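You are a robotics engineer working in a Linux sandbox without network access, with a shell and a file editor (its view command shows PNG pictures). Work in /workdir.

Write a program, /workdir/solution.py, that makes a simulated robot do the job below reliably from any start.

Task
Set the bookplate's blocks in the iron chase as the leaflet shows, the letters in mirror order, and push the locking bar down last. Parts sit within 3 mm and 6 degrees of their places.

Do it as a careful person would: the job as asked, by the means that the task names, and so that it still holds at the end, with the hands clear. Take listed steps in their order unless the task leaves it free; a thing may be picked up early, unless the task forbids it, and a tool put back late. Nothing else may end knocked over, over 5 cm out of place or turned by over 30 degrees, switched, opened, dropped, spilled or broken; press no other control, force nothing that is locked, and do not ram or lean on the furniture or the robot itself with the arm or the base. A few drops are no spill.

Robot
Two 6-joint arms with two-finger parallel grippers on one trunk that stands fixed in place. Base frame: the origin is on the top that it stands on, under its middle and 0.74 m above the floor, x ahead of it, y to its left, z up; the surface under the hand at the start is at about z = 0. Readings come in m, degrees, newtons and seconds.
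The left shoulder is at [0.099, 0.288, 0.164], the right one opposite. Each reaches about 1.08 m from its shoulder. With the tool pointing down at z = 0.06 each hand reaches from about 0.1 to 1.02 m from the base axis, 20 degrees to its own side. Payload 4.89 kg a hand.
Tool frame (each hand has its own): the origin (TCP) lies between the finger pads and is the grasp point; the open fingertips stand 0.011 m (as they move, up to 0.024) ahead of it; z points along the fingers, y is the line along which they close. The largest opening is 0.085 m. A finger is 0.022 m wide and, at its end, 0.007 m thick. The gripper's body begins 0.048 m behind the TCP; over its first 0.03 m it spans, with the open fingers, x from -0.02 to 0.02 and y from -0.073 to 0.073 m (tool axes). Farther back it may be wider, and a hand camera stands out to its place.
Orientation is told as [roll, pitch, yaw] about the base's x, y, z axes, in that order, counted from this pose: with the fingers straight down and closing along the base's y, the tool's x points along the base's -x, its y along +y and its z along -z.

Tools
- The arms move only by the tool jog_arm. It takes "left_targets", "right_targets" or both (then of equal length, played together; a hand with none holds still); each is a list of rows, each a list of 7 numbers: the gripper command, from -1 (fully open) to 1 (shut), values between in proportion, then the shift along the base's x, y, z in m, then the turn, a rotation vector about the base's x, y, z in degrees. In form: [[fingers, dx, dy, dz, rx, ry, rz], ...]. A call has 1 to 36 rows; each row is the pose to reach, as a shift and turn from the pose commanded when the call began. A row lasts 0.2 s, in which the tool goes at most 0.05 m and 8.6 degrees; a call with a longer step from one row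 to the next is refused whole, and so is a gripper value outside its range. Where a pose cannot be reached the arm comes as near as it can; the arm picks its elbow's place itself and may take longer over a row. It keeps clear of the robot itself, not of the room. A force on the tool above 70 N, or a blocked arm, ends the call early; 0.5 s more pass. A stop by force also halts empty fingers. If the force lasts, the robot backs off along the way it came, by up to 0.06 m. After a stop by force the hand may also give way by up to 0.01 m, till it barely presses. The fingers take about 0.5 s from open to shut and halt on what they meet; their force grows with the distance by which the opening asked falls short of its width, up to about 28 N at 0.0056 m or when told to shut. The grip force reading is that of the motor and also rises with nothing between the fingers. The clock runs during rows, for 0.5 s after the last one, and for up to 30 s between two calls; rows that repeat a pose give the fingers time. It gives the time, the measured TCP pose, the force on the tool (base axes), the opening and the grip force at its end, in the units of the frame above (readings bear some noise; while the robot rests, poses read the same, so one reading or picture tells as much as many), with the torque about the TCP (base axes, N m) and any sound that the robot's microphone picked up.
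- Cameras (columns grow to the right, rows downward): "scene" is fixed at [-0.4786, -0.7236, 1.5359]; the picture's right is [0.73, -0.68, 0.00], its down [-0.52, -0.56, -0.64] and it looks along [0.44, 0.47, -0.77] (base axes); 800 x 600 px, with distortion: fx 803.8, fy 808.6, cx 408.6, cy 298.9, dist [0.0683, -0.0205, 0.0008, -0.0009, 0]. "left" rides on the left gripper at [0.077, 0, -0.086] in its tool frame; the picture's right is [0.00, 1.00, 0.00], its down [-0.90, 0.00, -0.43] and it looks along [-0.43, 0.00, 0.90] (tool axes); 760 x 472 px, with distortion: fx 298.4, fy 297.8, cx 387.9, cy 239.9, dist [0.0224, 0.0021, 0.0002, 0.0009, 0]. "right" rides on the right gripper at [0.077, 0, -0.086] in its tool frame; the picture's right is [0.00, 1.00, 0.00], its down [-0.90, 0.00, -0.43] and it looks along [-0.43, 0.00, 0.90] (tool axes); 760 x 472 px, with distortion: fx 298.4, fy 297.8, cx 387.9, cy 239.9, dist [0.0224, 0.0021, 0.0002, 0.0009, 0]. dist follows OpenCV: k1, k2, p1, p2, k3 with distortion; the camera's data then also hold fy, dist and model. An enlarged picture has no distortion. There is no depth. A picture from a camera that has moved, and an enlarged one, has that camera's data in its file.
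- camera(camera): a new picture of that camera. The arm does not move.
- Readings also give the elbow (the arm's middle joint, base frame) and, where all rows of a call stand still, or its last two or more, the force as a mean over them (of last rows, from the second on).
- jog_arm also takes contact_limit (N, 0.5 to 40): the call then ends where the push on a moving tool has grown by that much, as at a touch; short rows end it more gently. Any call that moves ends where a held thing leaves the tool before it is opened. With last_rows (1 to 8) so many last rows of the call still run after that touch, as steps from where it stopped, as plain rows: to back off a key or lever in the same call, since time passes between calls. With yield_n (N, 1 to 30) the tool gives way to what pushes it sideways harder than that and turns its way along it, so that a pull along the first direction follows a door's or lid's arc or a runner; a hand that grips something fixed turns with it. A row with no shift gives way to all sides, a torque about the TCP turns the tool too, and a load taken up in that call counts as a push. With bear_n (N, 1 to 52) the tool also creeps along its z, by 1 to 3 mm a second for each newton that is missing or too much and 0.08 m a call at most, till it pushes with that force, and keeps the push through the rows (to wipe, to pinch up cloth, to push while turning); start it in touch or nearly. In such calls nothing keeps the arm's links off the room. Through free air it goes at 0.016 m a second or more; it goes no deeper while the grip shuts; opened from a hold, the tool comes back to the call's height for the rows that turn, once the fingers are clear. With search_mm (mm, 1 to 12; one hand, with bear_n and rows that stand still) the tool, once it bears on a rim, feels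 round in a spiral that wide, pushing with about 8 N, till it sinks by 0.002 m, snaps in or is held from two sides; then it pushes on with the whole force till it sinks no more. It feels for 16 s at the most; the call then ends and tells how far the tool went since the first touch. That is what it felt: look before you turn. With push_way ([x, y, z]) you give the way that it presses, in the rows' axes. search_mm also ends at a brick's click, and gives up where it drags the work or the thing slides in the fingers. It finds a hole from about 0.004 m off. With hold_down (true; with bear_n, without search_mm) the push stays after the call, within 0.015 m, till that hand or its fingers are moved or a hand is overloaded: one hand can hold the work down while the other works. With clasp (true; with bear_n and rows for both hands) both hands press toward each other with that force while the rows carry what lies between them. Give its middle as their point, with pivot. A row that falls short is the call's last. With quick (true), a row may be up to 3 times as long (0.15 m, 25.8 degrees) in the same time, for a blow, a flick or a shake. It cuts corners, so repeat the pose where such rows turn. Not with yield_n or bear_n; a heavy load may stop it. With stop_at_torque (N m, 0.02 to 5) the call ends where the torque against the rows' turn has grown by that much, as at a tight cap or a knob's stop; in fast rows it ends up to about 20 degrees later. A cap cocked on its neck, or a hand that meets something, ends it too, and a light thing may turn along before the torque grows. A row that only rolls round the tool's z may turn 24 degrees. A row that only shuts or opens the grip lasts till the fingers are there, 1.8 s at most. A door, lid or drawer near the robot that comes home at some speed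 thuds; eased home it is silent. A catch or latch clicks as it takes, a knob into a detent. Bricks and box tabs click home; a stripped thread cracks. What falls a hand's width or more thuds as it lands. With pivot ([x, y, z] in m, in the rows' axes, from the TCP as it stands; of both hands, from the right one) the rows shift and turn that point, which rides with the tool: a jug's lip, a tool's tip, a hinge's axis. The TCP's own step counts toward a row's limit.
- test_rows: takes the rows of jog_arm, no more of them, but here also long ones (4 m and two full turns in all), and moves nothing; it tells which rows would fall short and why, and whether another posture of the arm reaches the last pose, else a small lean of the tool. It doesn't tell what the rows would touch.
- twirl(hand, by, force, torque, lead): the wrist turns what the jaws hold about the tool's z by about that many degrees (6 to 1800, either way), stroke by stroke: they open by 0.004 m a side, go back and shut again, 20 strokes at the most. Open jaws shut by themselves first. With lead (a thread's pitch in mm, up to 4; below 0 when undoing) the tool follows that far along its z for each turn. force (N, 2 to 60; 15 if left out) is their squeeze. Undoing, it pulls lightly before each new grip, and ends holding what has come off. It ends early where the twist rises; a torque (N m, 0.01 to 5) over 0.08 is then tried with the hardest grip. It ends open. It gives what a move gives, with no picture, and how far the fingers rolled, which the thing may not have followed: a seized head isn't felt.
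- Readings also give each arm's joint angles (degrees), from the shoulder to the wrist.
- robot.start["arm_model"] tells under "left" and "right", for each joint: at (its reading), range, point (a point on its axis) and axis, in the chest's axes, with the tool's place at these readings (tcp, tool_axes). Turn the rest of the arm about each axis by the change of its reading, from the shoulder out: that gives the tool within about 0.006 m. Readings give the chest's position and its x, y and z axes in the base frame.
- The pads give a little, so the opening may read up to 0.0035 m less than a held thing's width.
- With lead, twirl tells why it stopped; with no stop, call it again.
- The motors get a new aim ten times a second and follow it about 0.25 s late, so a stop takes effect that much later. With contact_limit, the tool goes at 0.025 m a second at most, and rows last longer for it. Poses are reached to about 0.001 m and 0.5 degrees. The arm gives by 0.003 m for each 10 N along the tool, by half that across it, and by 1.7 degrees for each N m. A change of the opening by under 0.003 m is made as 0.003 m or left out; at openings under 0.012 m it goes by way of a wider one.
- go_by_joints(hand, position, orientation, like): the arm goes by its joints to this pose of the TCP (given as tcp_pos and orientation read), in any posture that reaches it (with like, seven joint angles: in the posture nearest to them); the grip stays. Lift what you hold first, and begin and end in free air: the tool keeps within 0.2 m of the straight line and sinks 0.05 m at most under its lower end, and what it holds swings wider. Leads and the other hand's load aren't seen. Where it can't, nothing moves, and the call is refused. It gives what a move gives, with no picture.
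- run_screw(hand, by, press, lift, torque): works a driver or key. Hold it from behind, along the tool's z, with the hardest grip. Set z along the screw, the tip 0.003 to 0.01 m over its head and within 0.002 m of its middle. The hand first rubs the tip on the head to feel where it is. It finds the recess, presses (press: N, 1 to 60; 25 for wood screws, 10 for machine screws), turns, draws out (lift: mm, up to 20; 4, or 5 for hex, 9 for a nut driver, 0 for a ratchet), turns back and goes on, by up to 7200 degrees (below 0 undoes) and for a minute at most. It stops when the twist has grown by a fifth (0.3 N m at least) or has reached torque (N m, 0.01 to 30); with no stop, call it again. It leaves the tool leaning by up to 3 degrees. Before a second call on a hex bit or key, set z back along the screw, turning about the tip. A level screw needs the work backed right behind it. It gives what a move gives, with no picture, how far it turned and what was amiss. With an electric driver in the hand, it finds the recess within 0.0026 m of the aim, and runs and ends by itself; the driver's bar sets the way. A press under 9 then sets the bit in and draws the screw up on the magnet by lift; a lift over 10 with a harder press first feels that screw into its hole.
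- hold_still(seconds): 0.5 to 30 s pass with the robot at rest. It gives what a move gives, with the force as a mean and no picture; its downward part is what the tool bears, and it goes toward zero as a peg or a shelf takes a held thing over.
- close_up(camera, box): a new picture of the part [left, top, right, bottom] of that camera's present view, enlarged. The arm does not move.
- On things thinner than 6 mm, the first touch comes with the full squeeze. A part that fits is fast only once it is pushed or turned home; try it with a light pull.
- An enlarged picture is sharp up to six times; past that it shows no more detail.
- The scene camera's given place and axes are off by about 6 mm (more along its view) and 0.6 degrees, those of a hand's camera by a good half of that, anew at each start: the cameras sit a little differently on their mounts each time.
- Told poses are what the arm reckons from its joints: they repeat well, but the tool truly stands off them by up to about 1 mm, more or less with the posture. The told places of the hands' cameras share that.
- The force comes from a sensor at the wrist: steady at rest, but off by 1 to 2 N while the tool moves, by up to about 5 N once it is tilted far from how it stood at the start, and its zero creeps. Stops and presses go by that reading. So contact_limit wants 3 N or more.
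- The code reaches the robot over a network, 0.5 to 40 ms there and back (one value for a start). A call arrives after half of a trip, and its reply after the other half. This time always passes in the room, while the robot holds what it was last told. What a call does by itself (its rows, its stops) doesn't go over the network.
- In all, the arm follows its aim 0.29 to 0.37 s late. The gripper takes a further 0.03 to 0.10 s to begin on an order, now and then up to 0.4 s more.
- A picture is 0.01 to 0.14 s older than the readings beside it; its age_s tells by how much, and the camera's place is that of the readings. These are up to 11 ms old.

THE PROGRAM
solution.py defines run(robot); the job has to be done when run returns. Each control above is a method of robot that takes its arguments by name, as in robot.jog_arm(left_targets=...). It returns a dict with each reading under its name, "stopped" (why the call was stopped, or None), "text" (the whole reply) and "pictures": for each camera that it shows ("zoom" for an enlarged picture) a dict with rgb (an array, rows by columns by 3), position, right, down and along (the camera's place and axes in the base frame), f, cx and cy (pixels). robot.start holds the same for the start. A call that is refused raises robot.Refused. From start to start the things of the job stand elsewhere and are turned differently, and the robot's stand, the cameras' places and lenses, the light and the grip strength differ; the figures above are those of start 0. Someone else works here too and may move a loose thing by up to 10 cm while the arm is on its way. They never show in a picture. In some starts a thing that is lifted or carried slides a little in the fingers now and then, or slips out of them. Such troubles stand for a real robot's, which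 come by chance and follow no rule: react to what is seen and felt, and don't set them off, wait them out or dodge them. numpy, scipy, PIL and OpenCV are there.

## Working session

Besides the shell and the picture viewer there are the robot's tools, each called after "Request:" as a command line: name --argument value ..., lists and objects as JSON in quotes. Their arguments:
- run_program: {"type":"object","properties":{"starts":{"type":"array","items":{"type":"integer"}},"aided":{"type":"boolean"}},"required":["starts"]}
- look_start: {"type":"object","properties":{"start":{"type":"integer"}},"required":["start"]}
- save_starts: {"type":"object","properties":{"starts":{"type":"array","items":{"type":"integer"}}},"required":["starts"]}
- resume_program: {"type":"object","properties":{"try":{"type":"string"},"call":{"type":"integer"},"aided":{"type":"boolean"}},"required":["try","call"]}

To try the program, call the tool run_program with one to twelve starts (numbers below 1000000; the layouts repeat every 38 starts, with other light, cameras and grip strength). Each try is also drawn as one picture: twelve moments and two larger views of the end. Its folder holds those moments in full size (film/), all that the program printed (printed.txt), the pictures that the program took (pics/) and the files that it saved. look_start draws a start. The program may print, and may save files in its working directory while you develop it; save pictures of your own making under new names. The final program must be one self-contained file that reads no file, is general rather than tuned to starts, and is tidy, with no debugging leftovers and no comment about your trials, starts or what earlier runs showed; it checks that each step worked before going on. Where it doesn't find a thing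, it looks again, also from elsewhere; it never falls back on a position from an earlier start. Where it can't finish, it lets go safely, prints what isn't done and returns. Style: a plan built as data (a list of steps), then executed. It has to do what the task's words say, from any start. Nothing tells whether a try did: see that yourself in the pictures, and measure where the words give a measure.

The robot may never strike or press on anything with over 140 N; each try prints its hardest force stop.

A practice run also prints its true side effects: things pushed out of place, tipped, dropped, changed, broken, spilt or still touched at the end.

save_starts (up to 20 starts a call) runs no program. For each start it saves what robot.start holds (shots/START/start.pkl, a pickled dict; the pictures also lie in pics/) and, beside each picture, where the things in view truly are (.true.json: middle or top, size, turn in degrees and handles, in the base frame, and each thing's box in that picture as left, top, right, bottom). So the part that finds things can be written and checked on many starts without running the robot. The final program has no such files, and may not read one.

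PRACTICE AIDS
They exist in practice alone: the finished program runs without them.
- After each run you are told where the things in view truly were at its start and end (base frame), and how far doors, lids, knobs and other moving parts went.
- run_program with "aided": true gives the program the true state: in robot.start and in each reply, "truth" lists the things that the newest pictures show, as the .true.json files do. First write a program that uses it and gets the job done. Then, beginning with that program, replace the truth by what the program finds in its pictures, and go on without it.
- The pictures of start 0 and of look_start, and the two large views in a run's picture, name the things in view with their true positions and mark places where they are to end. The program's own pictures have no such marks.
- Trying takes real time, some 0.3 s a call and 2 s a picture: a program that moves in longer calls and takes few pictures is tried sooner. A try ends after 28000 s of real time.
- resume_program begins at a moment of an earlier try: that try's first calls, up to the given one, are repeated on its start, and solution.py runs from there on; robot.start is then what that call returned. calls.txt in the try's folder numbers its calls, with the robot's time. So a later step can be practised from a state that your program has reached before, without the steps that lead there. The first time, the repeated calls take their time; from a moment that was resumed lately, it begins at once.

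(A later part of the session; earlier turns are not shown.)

```bash
cd /workdir && for r in runs/030_*; do echo == $r; sed -n '/NEAREST/,$p' $r/printed.txt | grep -v '^\.\.\.\.\|_loud_pick\|END' | sed 's/\(left\|right\) joints allow a turn about the tool.s z of://' | cut -c1-190; done
```

```text
== runs/030_start117
 156  226 NEAREST I [141.7 328.2  10.4] r 123
 163  247 PLAN left [134.1 299.2  25. ] lean 60 toward -105 closing -15 camz 0.87 q [ 61.9   9.9 146.  104.2 126.1 -24.9] elbow room 15 open 30
 164  252    jog 18 {} miss [ 0.8 -0.1  0.8] 0.3 deg gap 30.4 [-2.6, -0.4, 0.4] [ 65.5   3.6 138.8  89.5 123.3 -22.3]  [150.0, -190.0]
 165  253    jog 2 {} miss [-0.6  0.5  0. ] 0.3 deg gap 30.4 [-3.1, -0.4, 0.7] [ 65.7   9.7 140.4  96.6 123.2 -22.2]  [150.0, -190.0]
 166  253 hover I [1.1 0.4 0.6] [ 0.2 -0.1  0.1] fit 0.94 like 0.84
 167  256    jog 13 {'contact_limit': 5} miss [-0.4 -0.5 -0.6] 0.2 deg gap 30.4 [-2.8, -0.8, 0.6] [ 62.1  10.3 145.9 104.2 126.  -24.9]  [150.0, -200.0]
 168  257    jog 3 {} miss [0.2 0.1 0. ] 0.0 deg gap 12.2 [-3.1, -0.9, 0.6] [ 62.   10.3 145.9 104.2 126.1 -24.9]  [150.0, -200.0]
 168  257 gripped I gap 12.2 of 12.1
 169  259    jog 3 {} miss [-0.2  0.4  0.3] 0.0 deg gap 12.2 [-3.1, -0.7, 0.0] [ 62.    5.9 145.1  99.  126.1 -24.9]  [150.0, -200.0]
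 176  269 put down I [140. 140.  10.] [0. 0. 1.]
 176  269 NEAREST L [201.3 398.7   9.3] r 143
 177  269 PLAN left [211.4 392.9  27.9] lean 30 toward -30 closing 60 camz 0.50 q [-10.9 -15.5 154.5 115.4 109.  -36.7] elbow room 28 open 52
 178  273    jog 2 {} miss [-0.1  0.1 -0.2] 0.0 deg gap 51.7 [-2.9, -0.4, 0.0] [ 72.7  22.4 112.9  79.5 117.4 -17.3]  [150.0, -100.0]
 179  276    jog 12 {} miss [-0.4 -0.5 -0.4] 0.2 deg gap 51.7 [-1.2, -2.0, 0.0] [ -8.1 -20.5 147.6 102.7 108.  -34.1]  [140.0, -210.0]
 180  277    jog 2 {} miss [-0.2  0.4  0.6] 0.3 deg gap 51.7 [-1.4, -1.9, 0.5] [ -8.3 -17.9 149.2 106.9 108.1 -34.3]  [140.0, -210.0]
 181  277 hover L [-0.9 -0.3  0.8] [0.8 0.6 0.1] fit 0.86 like 0.88
 182  280    jog 13 {'contact_limit': 5} miss [ 0.5 -0.2 -0.2] 0.2 deg gap 51.7 [-1.6, -2.4, 0.3] [-10.8 -15.2 154.4 115.5 109.  -36.3]  [130.0, -210.0]
 183  281    jog 3 {} miss [0.  0.1 0.2] 0.5 deg gap 33.8 [-1.3, -1.8, 0.3] [-11.2 -15.6 154.5 115.4 108.7 -36.8]  [130.0, -210.0]
 183  281 gripped L gap 33.8 of 34.0
 184  283    jog 3 {} miss [-0.4  0.  -0.2] 0.0 deg gap 33.8 [-1.8, -1.8, 0.1] [-11.2 -20.  152.6 109.1 108.7 -36.8]  [130.0, -210.0]
 191  293 put down L [340. 320.  18.] [0. 0. 1.]
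 191  293 NEAREST R [257.4 360.   17.8] r 206
== runs/030_start124
 149  222 NEAREST I [152.7 372.2   9.9] r 104
 155  245 PLAN left [167.1 364.4  27. ] lean 45 toward -28 closing 62 camz 0.71 q [  0.7  -5.1 150.6 103.9 109.2 -20.4] elbow room 11 open 53
 156  248    jog 12 {} miss [ 0.2  0.2 -0.4] 0.3 deg gap 53.3 [1.3, 1.1, -0.8] [  3.1  -9.6 143.2  91.5 107.8 -18.6]  [150.0, -190.0]
 157  249    jog 2 {} miss [-0.2 -0.6  0.7] 0.2 deg gap 53.3 [1.2, 1.0, -1.8] [  3.2  -5.9 145.   97.  107.7 -18.5]  [150.0, -190.0]
 158  249 hover I [-0.   0.6  0.5] [-0.2  0.9  0.2] fit 0.90 like 0.85
 159  252    jog 13 {'contact_limit': 5} miss [ 0.9  0.1 -0.2] 0.4 deg gap 53.3 [0.9, 0.7, -1.0] [  0.5  -4.9 150.4 104.  109.2 -20.2]  [10.0, -20.0]
 160  254    jog 3 {} miss [0.1 0.  0. ] 0.1 deg gap 12.0 [1.2, 0.8, -0.7] [  0.5  -4.9 150.4 104.  109.2 -20.2]  [150.0, -190.0]
 160  254 gripped I gap 12.0 of 35.0
 161  257    jog 9 {'contact_limit': 8} miss [-0.4  0.3 -0.3] 0.0 deg gap 12.0 [0.9, 0.5, -1.9] [  2.3  -3.5 146.9 101.3 108.  -18.8]  [150.0, -190.0]
 162  258    jog 3 {} miss [0.  0.  0.3] 0.0 deg gap 12.0 [0.6, 0.5, -1.6] [  2.3  -7.3 145.4  96.1 108.  -18.8]  [150.0, -190.0]
 169  269 put down I [340. 320.  18.] [0. 0. 1.]
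 169  269 NEAREST bar [ 179.8 -279.2   13.1] r 185
== runs/030_start127
 149  218 NEAREST I [161.6 393.5  10.5] r 105
 155  239 PLAN left [177.8 390.8  27.6] lean 45 toward -9 closing 81 camz 0.71 q [-15.9  -5.2 150.3 103.  107.7 -18.6] elbow room 10 open 53
 156  243    jog 12 {} miss [-0.9  0.2  0.6] 0.3 deg gap 53.0 [-0.9, 1.8, -0.6] [-13.7  -9.9 143.1  90.7 106.4 -16.8]  [150.0, -190.0]
 157  244    jog 2 {} miss [ 0.3  0.  -0.5] 0.4 deg gap 53.0 [-1.3, 1.5, -0.1] [-14.2  -5.8 144.8  96.4 106.1 -17. ]  [150.0, -190.0]
 158  244 hover I [-1.   0.1 -0. ] [-0.5 -0.6  0.3] fit 0.94 like 0.84
 159  247    jog 13 {'contact_limit': 5} miss [ 0.8 -0.1  0.8] 0.3 deg gap 53.0 [-0.7, 1.6, -0.3] [-15.7  -5.2 150.1 102.9 107.7 -18.4]  [30.0, -10.0]
 160  249    jog 3 {} miss [-0.1  0.3  0.1] 0.2 deg gap 12.1 [1.0, 1.0, 1.6] [-15.7  -5.  150.1 102.8 107.8 -18.3]  [150.0, -190.0]
 160  249 gripped I gap 12.1 of 35.0
 161  251    jog 9 {'contact_limit': 8} miss [-0.2 -0.4 -0.7] 0.1 deg gap 12.1 [-2.3, 1.7, -0.6] [-13.6  -3.4 146.7 100.7 106.4 -16.7]  [150.0, -190.0]
 162  252    jog 3 {} miss [-0.2 -0.1  0.1] 0.0 deg gap 12.1 [-1.1, 1.6, -0.8] [-13.6  -7.1 145.2  95.4 106.4 -16.7]  [150.0, -190.0]
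 169  263 put down I [360. 440.  10.] [0. 0. 1.]
 169  263 NEAREST bar [ 159.4 -263.     6.4] r 186
== runs/030_start131
 149  225 NEAREST L [156.3 384.4   9.8] r 103
 154  248 PLAN left [177.2 384.3  24. ] lean 60 toward -0 closing 90 camz 0.87 q [-17.8  10.2 143.6  95.1 105.4  -9.2] elbow room 7 open 52
 155  251    jog 12 {} miss [-0.2 -0.4  0.4] 0.2 deg gap 52.4 [-0.2, 1.6, 0.9] [-16.1   7.3 137.1  85.2 104.   -8.2]  [160.0, -180.0]
 156  252    jog 2 {} miss [-0.  -0.2 -0.3] 0.2 deg gap 52.4 [0.1, 1.7, 1.2] [-16.1  10.5 138.   89.3 104.   -8.2]  [160.0, -180.0]
 157  252 hover L [-1.1  0.   0.1] [ 0.  -0.2  0.1] fit 0.83 like 0.88
 158  256    jog 13 {'contact_limit': 5} miss [ 0.2 -0.3  0.3] 0.4 deg gap 52.4 [0.0, 1.6, 0.6] [-17.7  10.  143.6  95.1 105.4  -8.9]  [70.0, 0.0]
 159  257    jog 3 {} miss [0.1 0.1 0.1] 0.0 deg gap 34.0 [-0.1, 1.4, 0.9] [-17.7  10.  143.6  95.  105.4  -8.9]  [70.0, -10.0]
 159  257 gripped L gap 34.0 of 34.0
 160  260    jog 9 {'contact_limit': 8} miss [-0.3  0.6 -0.3] 0.0 deg gap 34.0 [-0.4, 1.4, 0.7] [-15.6  10.5 140.2  91.8 103.6  -7.7]  [160.0, -180.0]
 161  261    jog 3 {} miss [-0.3  0.   0.2] 0.0 deg gap 34.0 [0.0, 1.6, 0.0] [-15.6   6.9 139.3  87.3 103.6  -7.7]  [160.0, -180.0]
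 168  272 put down L [300. 240.  18.] [0. 0. 1.]
 168  272 NEAREST I [127.9 316.3  10.1] r 124
 169  272 PLAN left [147.4 308.3  29.6] lean 30 toward -23 closing -113 camz -0.50 q [  6.6 -21.1 155.2 105.1  97.9 166.1] elbow room 20 open 30
 170  277    jog 2 {} miss [-0.1 -0.1 -0.1] 0.1 deg gap 29.9 [0.0, 1.7, 0.9] [-17.   10.5 130.1  83.5  66.   14.7]  [190.0, -160.0]
 171  282    jog 20 {} miss [ 0.1 -0.2 -0.4] 0.1 deg gap 29.9 [0.0, 0.7, 0.1] [  8.  -24.7 148.3  94.4  97.3 167.1]  [340.0, 0.0]
 172  283    jog 2 {} miss [-0.  -0.   0.4] 0.3 deg gap 29.9 [-0.1, 0.8, 0.4] [  8.  -22.5 149.9  98.2  97.3 167.1]  [130.0, 0.0]
 173  283 hover I [ 0.4 -1.   0.6] [-0.4  0.2 -0. ] fit 0.95 like 0.83
 174  286    jog 13 {'contact_limit': 5} miss [0.2 0.3 0. ] 0.3 deg gap 29.9 [0.0, 0.5, 0.5] [  6.4 -21.  155.1 104.9  97.9 166.2]  [40.0, 0.0]
 175  288    jog 3 {} miss [0. 0. 0.] 0.0 deg gap 12.1 [-0.2, 0.5, 0.2] [  6.4 -21.  155.1 104.9  97.9 166.2]  [110.0, 0.0]
 175  288 gripped I gap 12.1 of 12.1
 176  290    jog 6 {'contact_limit': 8} miss [-0.4 -0.1 -0.3] 0.0 deg gap 12.1 [-0.2, 1.3, 0.4] [  8.7 -19.9 152.8 103.5  96.7 168.2]  [130.0, 0.0]
 177  291    jog 3 {} miss [-0.3  0.1  0.8] 0.1 deg gap 12.1 [0.0, 0.8, 0.0] [  8.7 -23.7 150.7  97.5  96.7 168.2]  [120.0, 0.0]
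 186  310 put down I [140. 140.  10.] [0. 0. 1.]
 186  310 NEAREST bar [ 147.2 -251.5   15.2] r 190
== runs/030_start20
 175  258 NEAREST L [202.5 402.7   9.2] r 144
 178  258 PLAN right [208.9 402.2  34.3] lean 15 toward -18 closing -108 camz -0.26 q [ 66.1  55.5  54.6 108.5  75.1 -95.9] elbow room 34 open 41
 179  266    jog 11 {} miss [ 0.2 -0.1 -0.1] 0.4 deg gap 40.9 [0.2, -1.0, -0.1] [ 65.4  53.5  53.2 105.1  74.8 -96.6]  [270.0, -70.0]
 180  266 hover L [ 0.1  0.8 -0.1] [-0.5 -0.  -0.2] fit 0.23 like 0.91
 181  270    jog 13 {'contact_limit': 5} miss [ 0.4 -0.3  0. ] 0.2 deg gap 40.9 [0.5, -0.5, 0.3] [ 66.1  55.6  54.3 108.1  75.1 -95.9]  [150.0, -80.0]
 182  271    jog 3 {} miss [0.  0.  0.2] 0.0 deg gap 23.1 [0.4, -0.8, 1.2] [ 66.1  55.5  54.3 108.1  75.1 -95.9]  [150.0, -80.0]
 182  271 gripped L gap 23.1 of 23.0
 183  273    jog 3 {} miss [-0.2  0.   0.1] 0.0 deg gap 23.1 [0.5, -0.6, -0.9] [ 66.1  54.5  53.3 106.   75.1 -95.9]  [150.0, -80.0]
 190  285 put down L [360.  460.    8.8] [-1. -0. -0.]
 190  285 NEAREST I [198.3 336.3  17. ] r 162
== runs/030_start25
 162  234 NEAREST bar [ 105.7 -295.9   11.1] r 132
 163  234 PLAN right [ 106.2 -285.3   54.5] lean 31 toward 79 closing -16 camz -0.51 q [ 44.7 -22.1 152.  103.5 107.  155.9] elbow room 20 open 34
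 164  241    jog 17 {} miss [-0.1 -0.2  0.2] 0.2 deg gap 34.3 [-0.2, -0.7, 1.1] [ 47.1 -22.6 146.6  96.9 106.  158.3]  [10.0, -330.0]
 165  241 hover bar [ 0.   0.9 -0.5] [-0.6 -0.2 -0.1] fit 0.96 like 0.84
 166  245    jog 13 {'contact_limit': 5} miss [-0.3  0.6 -0.4] 0.1 deg gap 34.3 [-0.4, -0.5, 1.4] [ 44.9 -21.8 151.9 103.6 107.  156.2]  [20.0, -330.0]
 167  246    jog 3 {} miss [0.  0.1 0.1] 0.0 deg gap 15.6 [-0.3, -0.8, 2.0] [ 45.  -21.8 151.9 103.6 107.  156.2]  [20.0, -330.0]
 167  246 gripped bar gap 15.6 of 16.0
 168  247    jog 3 {} miss [ 0.  -0.6  0.6] 0.0 deg gap 15.6 [-0.7, -1.0, 0.5] [ 44.9 -25.4 149.8  98.  107.  156.2]  [20.0, -330.0]
 175  259 put down bar [ 380. -460.    7.] [0. 0. 1.]
 175  259 NEAREST L [ 82.3 276.5  10. ] r 145
 180  281 PLAN left [ 82.  264.9  28.6] lean 30 toward -91 closing 179 camz -0.50 q [ 57.1 -14.7 153.2 113.1 106.4 149.4] elbow room 39 open 52
 181  285    jog 16 {} miss [-0.1 -0.  -0.1] 0.4 deg gap 52.5 [0.5, -0.5, 0.4] [ 59.4 -19.  146.3 101.  105.5 151.4]  [320.0, -20.0]
 182  286    jog 2 {} miss [-0.1 -0.   0.1] 0.4 deg gap 52.5 [-0.2, -0.6, 0.1] [ 59.1 -16.6 147.9 105.  105.3 151.6]  [320.0, -20.0]
 183  286 hover L [0.7 0.2 0.5] [ 0.  -0.1  0.3] fit 0.62 like 0.90
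 184  290    jog 13 {'contact_limit': 5} miss [0.4 0.2 0.2] 0.3 deg gap 52.5 [0.4, -0.7, 0.1] [ 57.1 -14.9 153.3 113.2 106.4 149.4]  [320.0, -20.0]
 185  291    jog 3 {} miss [-0.4 -0.1  0. ] 0.0 deg gap 34.1 [0.7, -0.9, 0.1] [ 57.2 -14.9 153.3 113.2 106.4 149.4]  [320.0, -20.0]
 185  291 gripped L gap 34.1 of 34.0
 186  292    jog 3 {} miss [-0.1  0.   0.3] 0.0 deg gap 34.1 [0.4, -0.7, -0.7] [ 57.2 -19.1 151.4 107.  106.4 149.5]  [320.0, -20.0]
 193  304 put down L [340. 300.  18.] [0. 0. 1.]
 193  304 NEAREST I [195.6 297.3  19.2] r 183
```

```bash
cd /workdir && ls && wc -l src/*.py && grep -n "skew" src/*.py
```

```text
build.sh
dev.py
ed.py
final.sh
fmtp.py
kin0.py
lg
lib0.py
mont.py
pics
rec.py
runs
shots
solution.py
src
start0
survey.py
survey2.py
t_blob.py
t_cal.py
t_ch2.py
t_chart.py
t_chase.py
t_col.py
t_colour.py
t_dbg.py
t_fa.py
t_fit.py
t_glyph.py
t_id.py
t_ins.py
t_mock.py
t_near.py
t_one.py
t_outl.py
t_proof.py
t_proof2.py
t_raw.py
t_rec.py
t_rec2.py
t_regrip.py
t_show.py
t_spots.py
t_st.py
t_v.py
tmp
truthdb.py
   186 src/a_base.py
   263 src/b_arm.py
   133 src/d_fit.py
   198 src/e_shapes.py
   251 src/f_find.py
   251 src/g_room.py
   387 src/h_bench.py
    40 src/i_plan.py
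   103 src/j_grips.py
   250 src/k_handle.py
   354 src/l_job.py
    56 src/x_collect.py
   110 src/x_debug.py
    27 src/x_drop.py
    37 src/x_limit.py
    33 src/x_near.py
     4 src/x_prep.py
    45 src/x_probe.py
     9 src/x_resume.py
    21 src/x_util.py
  2758 total
src/j_grips.py:16:    askew: bool = False  # across corners, so the block may turn as the fingers shut
src/j_grips.py:19:    def at(tips, closing, pointing, width, askew=False):
src/j_grips.py:21:        return Grip(Pose(tips - pointing * tip_lead(width), axes), width, askew)
src/j_grips.py:24:        return (8 * MM if self.askew else self.width - 4 * MM) < gap < self.width + 2 * MM
src/j_grips.py:63:    for axis, skew, lean, lift in itertools.product(
src/j_grips.py:66:        closing = turn(up, skew) @ axis
src/j_grips.py:72:        if width < 0.07 and not (skew and block.radius > 0.05):
src/j_grips.py:75:                block.name, {0, 0 if skew else near_end})
src/j_grips.py:76:            holds += [(abs(slide) / 3 + abs(skew), tips + side * slide * MM, width, bool(skew))
src/j_grips.py:80:        for cost, tips, width, askew in holds:
src/j_grips.py:83:                yield Transfer(cost, Grip.at(tips, closing * sense, pointing, width, askew), up, np.eye(3))
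src/x_debug.py:100:_before(Handler, 'pick', lambda s, arm, part, grip, legs: ('pick', _sys._getframe(2).f_code.co_name, part.block.name, arm.side, 'lean %.0f' % angle_between((part.pose @ grip.tool).R[:, 2], -Z), 'askew' * grip.askew))
```

```bash
cd /workdir && cat src/j_grips.py && cat src/l_job.py
```

```text
# ----------------------------------------------------------------------------------------------
# Grips
# ----------------------------------------------------------------------------------------------

KNOB = np.array([0, 0, 27 * MM])  # the middle of the head of the bar's knob
KNOB_WIDTH = 16 * MM


@dataclass
class Grip:
    """Where the tool stands in a block's frame, and how wide the block is there."""
    tool: Pose
    width: float
    askew: bool = False  # across corners, so the block may turn as the fingers shut

    @staticmethod
    def at(tips, closing, pointing, width, askew=False):
        axes = np.array([np.cross(closing, pointing), closing, pointing]).T
        return Grip(Pose(tips - pointing * tip_lead(width), axes), width, askew)

    def holds_at(self, gap):
        return (8 * MM if self.askew else self.width - 4 * MM) < gap < self.width + 2 * MM


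@dataclass
class Transfer:
    """A way to lift a part and lay it down with its direction `up` on top."""
    cost: float
    grip: Grip
    up: np.ndarray
    tilt: np.ndarray  # a rest of the turn, left for its weight to finish


def leaning(up, toward, degrees):
    """The direction in which the fingers point when the hand leans to one side."""
    return -up * math.cos(math.radians(degrees)) - toward * math.sin(math.radians(degrees))


def pad_sink(degrees):
    """How far a corner of a leaning fingertip lies under its middle."""
    return PAD_HALF_WIDTH * math.sin(math.radians(abs(degrees)))


def setting_grips(block):
    """Grips with which the fingers stay clear of the walls and of what is set already."""
    x, y, z = block.half
    if block.name == "bar":
        return [Grip.at(KNOB - Z * 5 * MM, closing, -Z, KNOB_WIDTH) for closing in (X, -X)]
    depth = {0: 9 * MM, 1: 8 * MM, 2: 5.5 * MM}[family_of(block)]
    aside = min(0, x - 1.5 * MM - PAD_HALF_WIDTH)
    return [Grip.at(np.array([aside, 0, z - depth]), closing, -Z, 2 * y) for closing in (Y, -Y)]


def shifts(part):
    """Transfers that leave a part on the face that it lies on."""
    block, up = part.block, part.up
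    relief = Z * (block.top - block.half[2]) / 2 * bool(block.rims)
    half = block.half + relief
    for grip in setting_grips(block) if part.upright else ():
        yield Transfer(40, grip, up, np.eye(3))
    for axis, skew, lean, lift in itertools.product(
            [axis for axis in np.eye(3) if not axis @ up], (0, 17, -17, 34, -34),
            (0, 15, -15, 30, -30, 45, -45, 60, -60), (0, 5 * MM)):
        closing = turn(up, skew) @ axis
        side, width = np.cross(up, closing), 2 * np.abs(closing) @ half
        pointing = leaning(up, side, lean)
        tips = relief * (1 - np.abs(up)) + up * (
            lift + max(-5 * MM, 3 * MM + pad_sink(lean) - np.abs(up) @ block.half))
        holds = []
        if width < 0.07 and not (skew and block.radius > 0.05):
            near_end = np.sign(lean) * max(0, np.abs(np.cross(up, axis)) @ block.half / MM - 8)
            slides = {"strip": (0, 25, -25, 50, -50), "bar": (25, -25, 50, -50)}.get(
                block.name, {0, 0 if skew else near_end})
            holds += [(abs(slide) / 3 + abs(skew), tips + side * slide * MM, width, bool(skew))
                      for slide in slides]
        if block.name == "bar" and part.upright and not lift:
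            holds.append((0, KNOB + pointing * 5 * MM, KNOB_WIDTH, False))
        for cost, tips, width, askew in holds:
            cost += abs(lean) / 2 + lift / MM + width / MM / 10 + 10 * (closing @ relief != 0)
            for sense in (1, -1):
                yield Transfer(cost, Grip.at(tips, closing * sense, pointing, width, askew), up, np.eye(3))


def rightings(part):
    """Transfers that give a fallen part a quarter turn toward standing upright."""
    block, up = part.block, part.up
    by_knob = block.name == "bar"
    for axis in (X, Y) if not part.upright else ():
        width = KNOB_WIDTH if by_knob else 2 * axis @ block.half
        if axis @ up or width > 0.07 or by_knob and (axis[1] or up[2]):
            continue
        side = np.cross(up, axis)
        goals = [Z] if block.crests and not up[2] else [side, -side]
        for goal, lean, rest, lift, sense in itertools.product(
                goals, (0, 15, 30, 42, 57), (0, 9, 17), (0, 5 * MM), (1, -1)):
            tips = up * (lift + max(-5 * MM, 3 * MM + pad_sink(lean) - np.abs(up) @ block.half))
            tips += KNOB if by_knob else goal * max(
                0, 4 * MM + pad_sink(90 - lean - rest) - np.abs(goal) @ block.half)
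            yield Transfer(abs(lean - 25) / 2 + rest + lift / MM,
                           Grip.at(tips, axis * sense, leaning(up, goal, lean), width), goal,
                           turn(np.cross(up, goal), rest))


# ----------------------------------------------------------------------------------------------
# The job
# ----------------------------------------------------------------------------------------------

class Compositor(Handler):
    """Carries out the plan. Offsets from a block's place are in mm, along the chase's axes."""

    # -- bringing a block to the chase ----------------------------------------------------------

    def fetch(self, part, step):
        """Picks a part up in the way that its setting needs. Returns whether that was possible."""
        block, solids = part.block, self.solids(but=part)
        if block is not step.block or not part.upright or not part.flat and block.colour == BROWN:
            return False
        poses = [part.pose @ Pose(R=turn(Z, half)) for half in ((0, 180) if block.two_way else (0,))]
        for arm in self.arms_for(part.pose.p)[::-1 if self.upsets % 3 == 2 else 1]:
            ways = []
            for grip in setting_grips(block):
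                there = self.chase @ step.place @ grip.tool
                q_there = self.approach(arm, there.shifted(Z * 20 * MM), grip.width, [self.leaflet])[1]
                if q_there is None or abs(q_there[5]) > math.radians(168):
                    continue
                for pose in poses:
                    opening, q = self.approach(arm, pose @ grip.tool, grip.width, solids)
                    if opening:
                        cost = abs(q_there[5] - q[5]) - opening / MM / 5 + 2 * self.whim()
                        ways.append((cost, grip, pose, opening))
            for _, grip, pose, opening in sorted(ways, key=lambda way: way[0]):
                legs = self.way_down(arm, pose @ grip.tool, opening)
                if legs:
                    part.pose = pose
                    self.pick(arm, part, grip, legs)
                    return True
        return False

    def tool_for(self, step, u=0.0, v=0.0, up=0.0, dip=0.0):
        """The tool pose with the held block off its place, its right end lower than its left by dip."""
        off = Pose(np.array([u, v, up]) * MM, turn(Y, math.degrees(dip * MM / 2 / step.block.half[0])))
        return self.chase @ step.place @ off @ self.hold.seat.inv()

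    def offset(self, step):
        return (self.chase @ step.place).inv()(self.hold.pose.p) / MM

    def carry_over(self, step):
        """Brings the held block near its place, where no other wood shows behind it."""
        hold = self.hold
        wood = [solid for part in self.parts for solid in solids_of(part)]
        wood += self.boards + [Chase.label(self.chase)]
        outline = hold.seat(block_balls(hold.block, Pose())[:, :3] * (1 + 3 * MM / hold.block.half))
        outline = outline[outline[:, 0] > -25 * MM]

        def clutter(tool):
            eye = tool(CAMERA.p)
            rays = tool(outline) - eye
            behind = np.array([eye + rays * (z - eye[2]) / rays[:, 2:] for z in (0.004, 0.012, 0.018, 0.025)])
            return np.mean(np.min([solid.distance(behind) for solid in wood], axis=(0, 1)) < 2 * MM)

        offsets = [(-5, -4)] if hold.block.rims else itertools.product(range(-65, 26, 15), range(-64, 0, 10))
        tools = [(self.tool_for(step, u, v, 34), math.hypot(u, v)) for u, v in offsets]
        for tool, _ in sorted(tools, key=lambda option: 300 * clutter(option[0]) + option[1])[:12]:
            legs = self.way_to(hold.arm, tool, hold.load, beyond=[self.tool_for(step)])
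            if legs:
                return self.follow(hold.arm, legs)
        raise Trouble("there is no clear way to the chase")

    def check_chase(self):
        """Looks past the held block at the chase. One view tells its turn well, but not its place."""
        held = np.c_[self.hold.arm.pose(self.hold.load[:, :3]), np.full(len(self.hold.load), 8 * MM)]
        pose, fit = self.measure_chase([self.snap(self.hold.arm, self.chase.p, 0.5, held)])
        if fit > 0.55:
            moved = np.linalg.norm(pose.p - self.chase.p) > 5 * MM
            self.chase = Pose(pose.p if moved else self.chase.p, pose.R)
        elif fit < 0.25 and self.upsets < 2:
            raise Trouble("the chase is no longer where it was")

    def check_hold(self):
        """Measures how the block sits across the fingers; how deep it sits is felt later."""
        hold, block = self.hold, self.hold.block
        far_end = carried(hold.arm.pose, np.array([[-75, 0, -5, 50]]) * MM)
        view = self.snap(hold.arm, hold.pose.p, 2.6 * block.radius, far_end)
        closing = np.abs(hold.seat.R[1]) > 0.7
        leeway = np.r_[np.where(closing, 0.5, 4) * MM,
                       np.where(closing, 10, [0.02, 0.02, 3 if block.name == "bar" else 0.7])]
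        pose = fit_pose(block, hold.pose, [view], np.array([3, 2.5, 2]) * MM, leeway)[0]
        seen = fitted(block, pose, [view], leeway=leeway)
        off = hold.pose.inv() @ seen.pose
        if seen.fit > 0.4:
            hold.seat = hold.seat @ Pose(off.p * [1, 1, 0], turn(Z, off.yaw))
        elif seen.likeness < 0.2 and self.upsets < 2:
            raise Trouble(f"the {block.name} block has slid in the fingers")

    # -- setting it -----------------------------------------------------------------------------

    def bump(self, step, way, back, beyond=6):
        """Moves the held block along one of the chase's axes until it touches, and a little back."""
        arm, along = self.hold.arm, self.chase.R @ way
        for _ in range(2):
            touched = arm.feel(arm.pose.shifted(along * (beyond - self.offset(step) @ way) * MM))
            if not touched:
                arm.move(arm.pose.shifted(-along * (beyond + 2) * MM), 3 * MM)
                raise Trouble(f"the {step.block.name} block met nothing at its place")
            if self.offset(step) @ way > -2.5:
                break
        if back:
            arm.move(arm.pose.shifted(-along * back * MM))

    def lower(self, step, up, pace=2 * MM):
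        """Lowers the held block to a height over the chase's floor."""
        arm = self.hold.arm
        if arm.feel(arm.pose.shifted(Z * (up - self.offset(step)[2]) * MM), pace):
            if self.offset(step)[2] > up + 6.5:
                raise Trouble(f"something is in the way of the {step.block.name} block")
            arm.move(arm.pose.shifted(Z * 1.5 * MM))

    def bring_down(self, step, u, v, up):
        self.hold.arm.move(self.tool_for(step, u, v, 32))
        self.lower(step, up)

    def slide_in(self, step):
        """Sets a block against its right neighbour and the row before it."""
        if step.way == "drop":
            self.bring_down(step, -5, -4, 15)
            self.bump(step, X, back=0.6)
            self.lower(step, 3, 1 * MM)
        else:
            self.bring_down(step, -6, -4, 3)
            self.bump(step, X, back=0.15)
        self.bump(step, Y, back=0.15)
        self.bump(step, -Z, back=0)
        self.let_go(8 * MM)

    def dip_in(self, step, high, limit):
        """Brings a full-length part in from a height: right end first and up to the wall, then level."""
        def seesaw(ends, limit):
            u, v, _ = self.offset(step)
            return self.hold.arm.play([self.tool_for(step, u, v, (left + right) / 2, left - right)
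                                       for left, right in ends], contact_limit=limit)

        if seesaw(np.linspace((high, high), (high, 5.5), 12), 4):
            raise Trouble(f"something is in the way of the {step.block.name} block")
        self.bump(step, X, back=0.4)
        seesaw(np.linspace((high, 5.5), (5.5, 5.5), 14), limit)

    def lay_strip(self, step):
        """Lays the strip in with room for the fingers, then pushes it up to the ornaments."""
        arm = self.hold.arm
        self.bring_down(step, -7, -15, 19)
        self.dip_in(step, 19, limit=4)
        self.lower(step, 3, 1 * MM)
        self.bump(step, -Z, back=0)
        if self.offset(step)[2] > 3.5:
            raise Trouble("the strip doesn't reach the floor")
        self.let_go(8 * MM)
        self.push_strip(arm, step)

    def push_strip(self, arm, step):
        """Pushes the strip to the head with both fingers, wide apart."""
        arm.fingers, ahead = -0.8, self.chase.R[:, 1]
        tips = step.place.p - Y * (step.block.half[1] + PAD_HALF_WIDTH) - Z * 3.5 * MM
        for closing in (X, -X):
            tool = self.chase @ Grip.at(tips, closing, -Z, 0.9 * FULL_OPENING).tool
            behind = tool.shifted(-ahead * 22 * MM)
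            legs = self.way_to(arm, behind.shifted(Z * 32 * MM), beyond=[behind, tool])
            if legs:
                self.follow(arm, legs)
                if arm.feel(behind, 2 * MM):
                    raise Trouble("the fingers can't get behind the strip")
                arm.feel(tool.shifted(-ahead * 3 * MM), 1.5 * MM)
                arm.feel(tool.shifted(ahead * 4 * MM))
                arm.move(arm.pose.shifted(-ahead * 3 * MM))
                arm.rise(HOVER)
                return
        raise Trouble("the strip is out of reach")

    def fit_bar(self, step):
        """Brings the bar in along the letters, as far as it goes without force."""
        arm = self.hold.arm
        self.bring_down(step, -4, -4, 15)
        arm.feel(self.tool_for(step, -4, 1.2, 15), limit=4)
        self.dip_in(step, 15, limit=6)
        arm.feel(self.tool_for(step, *self.offset(step)[:2], 4), limit=6)
        if self.offset(step)[2] > 9:
            raise Trouble("the bar doesn't enter its channel")
        self.let_go(16 * MM)

    def insert(self, step):
        self.carry_over(step)
        self.check_chase()
        self.check_hold()
        ways = {"slide": self.slide_in, "drop": self.slide_in, "lay": self.lay_strip, "fit": self.fit_bar}
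        ways[step.way](step)

    def press_bar(self, step):
        """Pushes the bar down by its knob. Returns how far the bar still stands proud."""
        knob = (self.chase @ step.place)(Z * step.block.top)
        for arm in sorted(self.arms, key=lambda arm: arm in self.parked):
            for yaw in heading(-arm.pose.R[:, 0]) + np.array([0, 90, -90, 180]):
                tool = Pose(knob + Z * tip_lead(0), turn(Z, yaw) @ TOOL_DOWN)
                self.use(arm).fingers = 1.0
                legs = self.way_to(arm, tool.shifted(Z * 25 * MM), beyond=[tool])
                if legs:
                    self.follow(arm, legs)
                    arm.open_to(0)
                    if not arm.feel(tool.shifted(-Z * 3 * MM), 1 * MM, limit=4):
                        raise Trouble("the bar's knob isn't under the fingers")
                    if arm.pose.p[2] - tool.p[2] > 10 * MM:
                        arm.rise(HOVER)
                        return 10
                    return (arm.press(50).p[2] - tool.p[2]) / MM
        raise Trouble("the bar's knob is out of reach")

    # -- checking -------------------------------------------------------------------------------

    def reading(self, step, views):
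        """The step's block as it shows about its place, or None; and whether it sits there."""
        place = self.chase @ step.place
        part = read_face(step.block, place, views, 8)
        (u, v, up), spin = place.inv()(part.pose.p) / MM, wrap(part.pose.yaw - place.yaw)
        sits = (part.likeness > (0.24 if step in self.done else 0.33)
                and abs(u) < 3.5 and -2.5 < v < 4.5 and up < 1 and abs(spin) < 5)
        if sits and step.block.rims and step not in self.done:
            family = [BLOCKS[name] for name in FAMILIES[family_of(step.block)]]
            rivals = [read_face(block, way, views, 4).likeness
                      for block in family if block.rims for way in (place, place @ HALF_TURN)]
            if max(rivals) > part.likeness + 0.08:
                return None, False
        part.pose = part.pose.shifted(-place.R[:, 1] * max(0, v) * MM)  # the row before stops it there
        part.score, part.flat = 1.0, True
        return (part if part.likeness > 0.4 else None), sits

    def buried(self, step):
        """Whether a loose part lies on top of a step's block."""
        top = Solid(self.chase @ step.place.shifted(Z * 0.03), step.block.half * [1, 1, 0] + Z * 0.02)
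        return any(top.distance(block_balls(part.block, part.pose)[:, :3]).min() < 3 * MM
                   for part in self.loose if part.pose.p[2] > 21 * MM)

    def proofread(self, expected):
        """Notes which steps are done: those up to the first block that is out of place."""
        arm = min(self.arms, key=lambda arm: arm in self.parked)
        steps = [step for step in PLAN if step.way != "press"]
        arm.fingers, views = -1.0, []
        readings = {step: (None, True) for step in self.done if self.buried(step)}
        for azimuth in (0, 90):
            views = self.view_pair(arm, self.chase.p + Z * 0.02, 0.22, self.chase.yaw + azimuth, 14, views)
            pose, fit = self.measure_chase(views) if views else (None, 0)
            if fit < 0.5:
                raise Trouble("the chase is no longer where it was")
            self.chase = pose
            for count, step in enumerate(steps):
                if count >= expected and not all(sits for _, sits in readings.values()):
                    break
                if not readings.get(step, (None, False))[1]:
                    readings[step] = self.reading(step, views[-2:])
            done = list(itertools.takewhile(lambda step: readings.get(step, (None, False))[1], steps))
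            if len(done) >= min(expected, len(steps)):
                break
        self.done = done
        read = {step: part for step, (part, sits) in readings.items() if part or step in done}
        self.loose = [other for other in self.loose if all(
            np.linalg.norm(other.pose.p - (self.chase @ step.place).p) > 10 * MM for step in read)]
        self.loose += [part for step, part in read.items() if step not in done]
        if len(done) < min(expected, len(steps)):
            print(f"The {steps[len(done)].block.name} block is not in its place.")

    def take_bearings(self):
        """Empties the hands and finds out how everything stands."""
        self.clear_hands()
        views = self.survey()
        for arm in sorted(self.arms, key=lambda arm: arm in self.parked):
            if not arm.calibrated:
                self.calibrate(arm)
        self.take_stock(views)
        count = len(self.done)
        self.proofread(count)
        if len(self.done) != count:
            self.take_stock(views)

    # -- the steps in their order ---------------------------------------------------------------

    def advance(self, step):
        """Does a step, or one move that brings it nearer."""
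        if step.way == "press":
            proud = self.press_bar(step)
            self.proofread(len(self.done))
            if self.done == PLAN[:-1] and proud < 2:
                self.done.append(step)
            elif self.done == PLAN[:-1] and proud > 6:
                perched = self.chase @ self.done.pop().place.shifted(Z * proud * MM)
                self.loose.append(Part(step.block, perched, 1.0))
            return
        part = self.find(step.block)
        strays = [other for other in self.loose if other is not part and self.in_chase(other.corners).any()]
        if strays:
            self.make_handy(min(strays, key=lambda other: (
                other.snags, other.pose.p[2] < 21 * MM, self.chase.inv()(other.pose.p)[0])))
            self.proofread(len(self.done))
        elif step.way == "lay" and part.flat and np.all(np.abs(
                (self.chase @ step.place).inv()(part.corners)) < step.block.half + np.array([4, 19, 3]) * MM):
            arm = self.use(self.arms_for(part.pose.p)[self.upsets % 2])
            self.loose.remove(part)
            self.push_strip(arm, step)
            self.proofread(len(self.done) + 1)
        elif self.fumbles % 3 < 2 and self.fetch(part, step):
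            self.insert(step)
            self.proofread(len(self.done) + 1)
        else:
            self.make_handy(part)

    def carry_out(self):
        """Works until all steps are done, or until one has used up its attempts."""
        for arm in self.arms:
            arm.rise(max(0.01, 0.34 - arm.pose.p[2]))
            arm.move(arm.pose.shifted(X * min(0.0, 0.55 - arm.pose.p[0])))
        attempts, upsets, unsure = collections.Counter(), collections.Counter(), True
        while self.done != PLAN:
            step = PLAN[len(self.done)]
            attempts[step] += 1
            self.upsets = upsets[step]
            if attempts[step] > 14:
                raise Trouble(f"the attempts to {step} are used up")
            try:
                if unsure:
                    self.take_bearings()
                else:
                    self.advance(step)
                unsure = False
            except MISHAPS as trouble:
                print(f"Trying again: {trouble}")
                upsets[step] += 1
                unsure = True

    def withdraw(self):
        """Lets go of what is held, and takes the hands away."""
        try:
            self.clear_hands()
        except MISHAPS:
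            if self.hold:
                self.hold.arm.feel(self.hold.arm.pose.shifted(-Z * self.hold.pose.p[2]), 2 * MM)
                self.let_go(8 * MM)
        for arm in self.arms:
            self.park(arm)


def run(robot):
    compositor = Compositor(robot)
    for task in (compositor.carry_out, compositor.withdraw):
        try:
            task()
        except MISHAPS as trouble:
            print(f"Stopped: {trouble}")
    todo = PLAN[len(compositor.done):]
    print("Not done: " + ", ".join(map(str, todo)) if todo else "All blocks are set and the bar is locked.")
```

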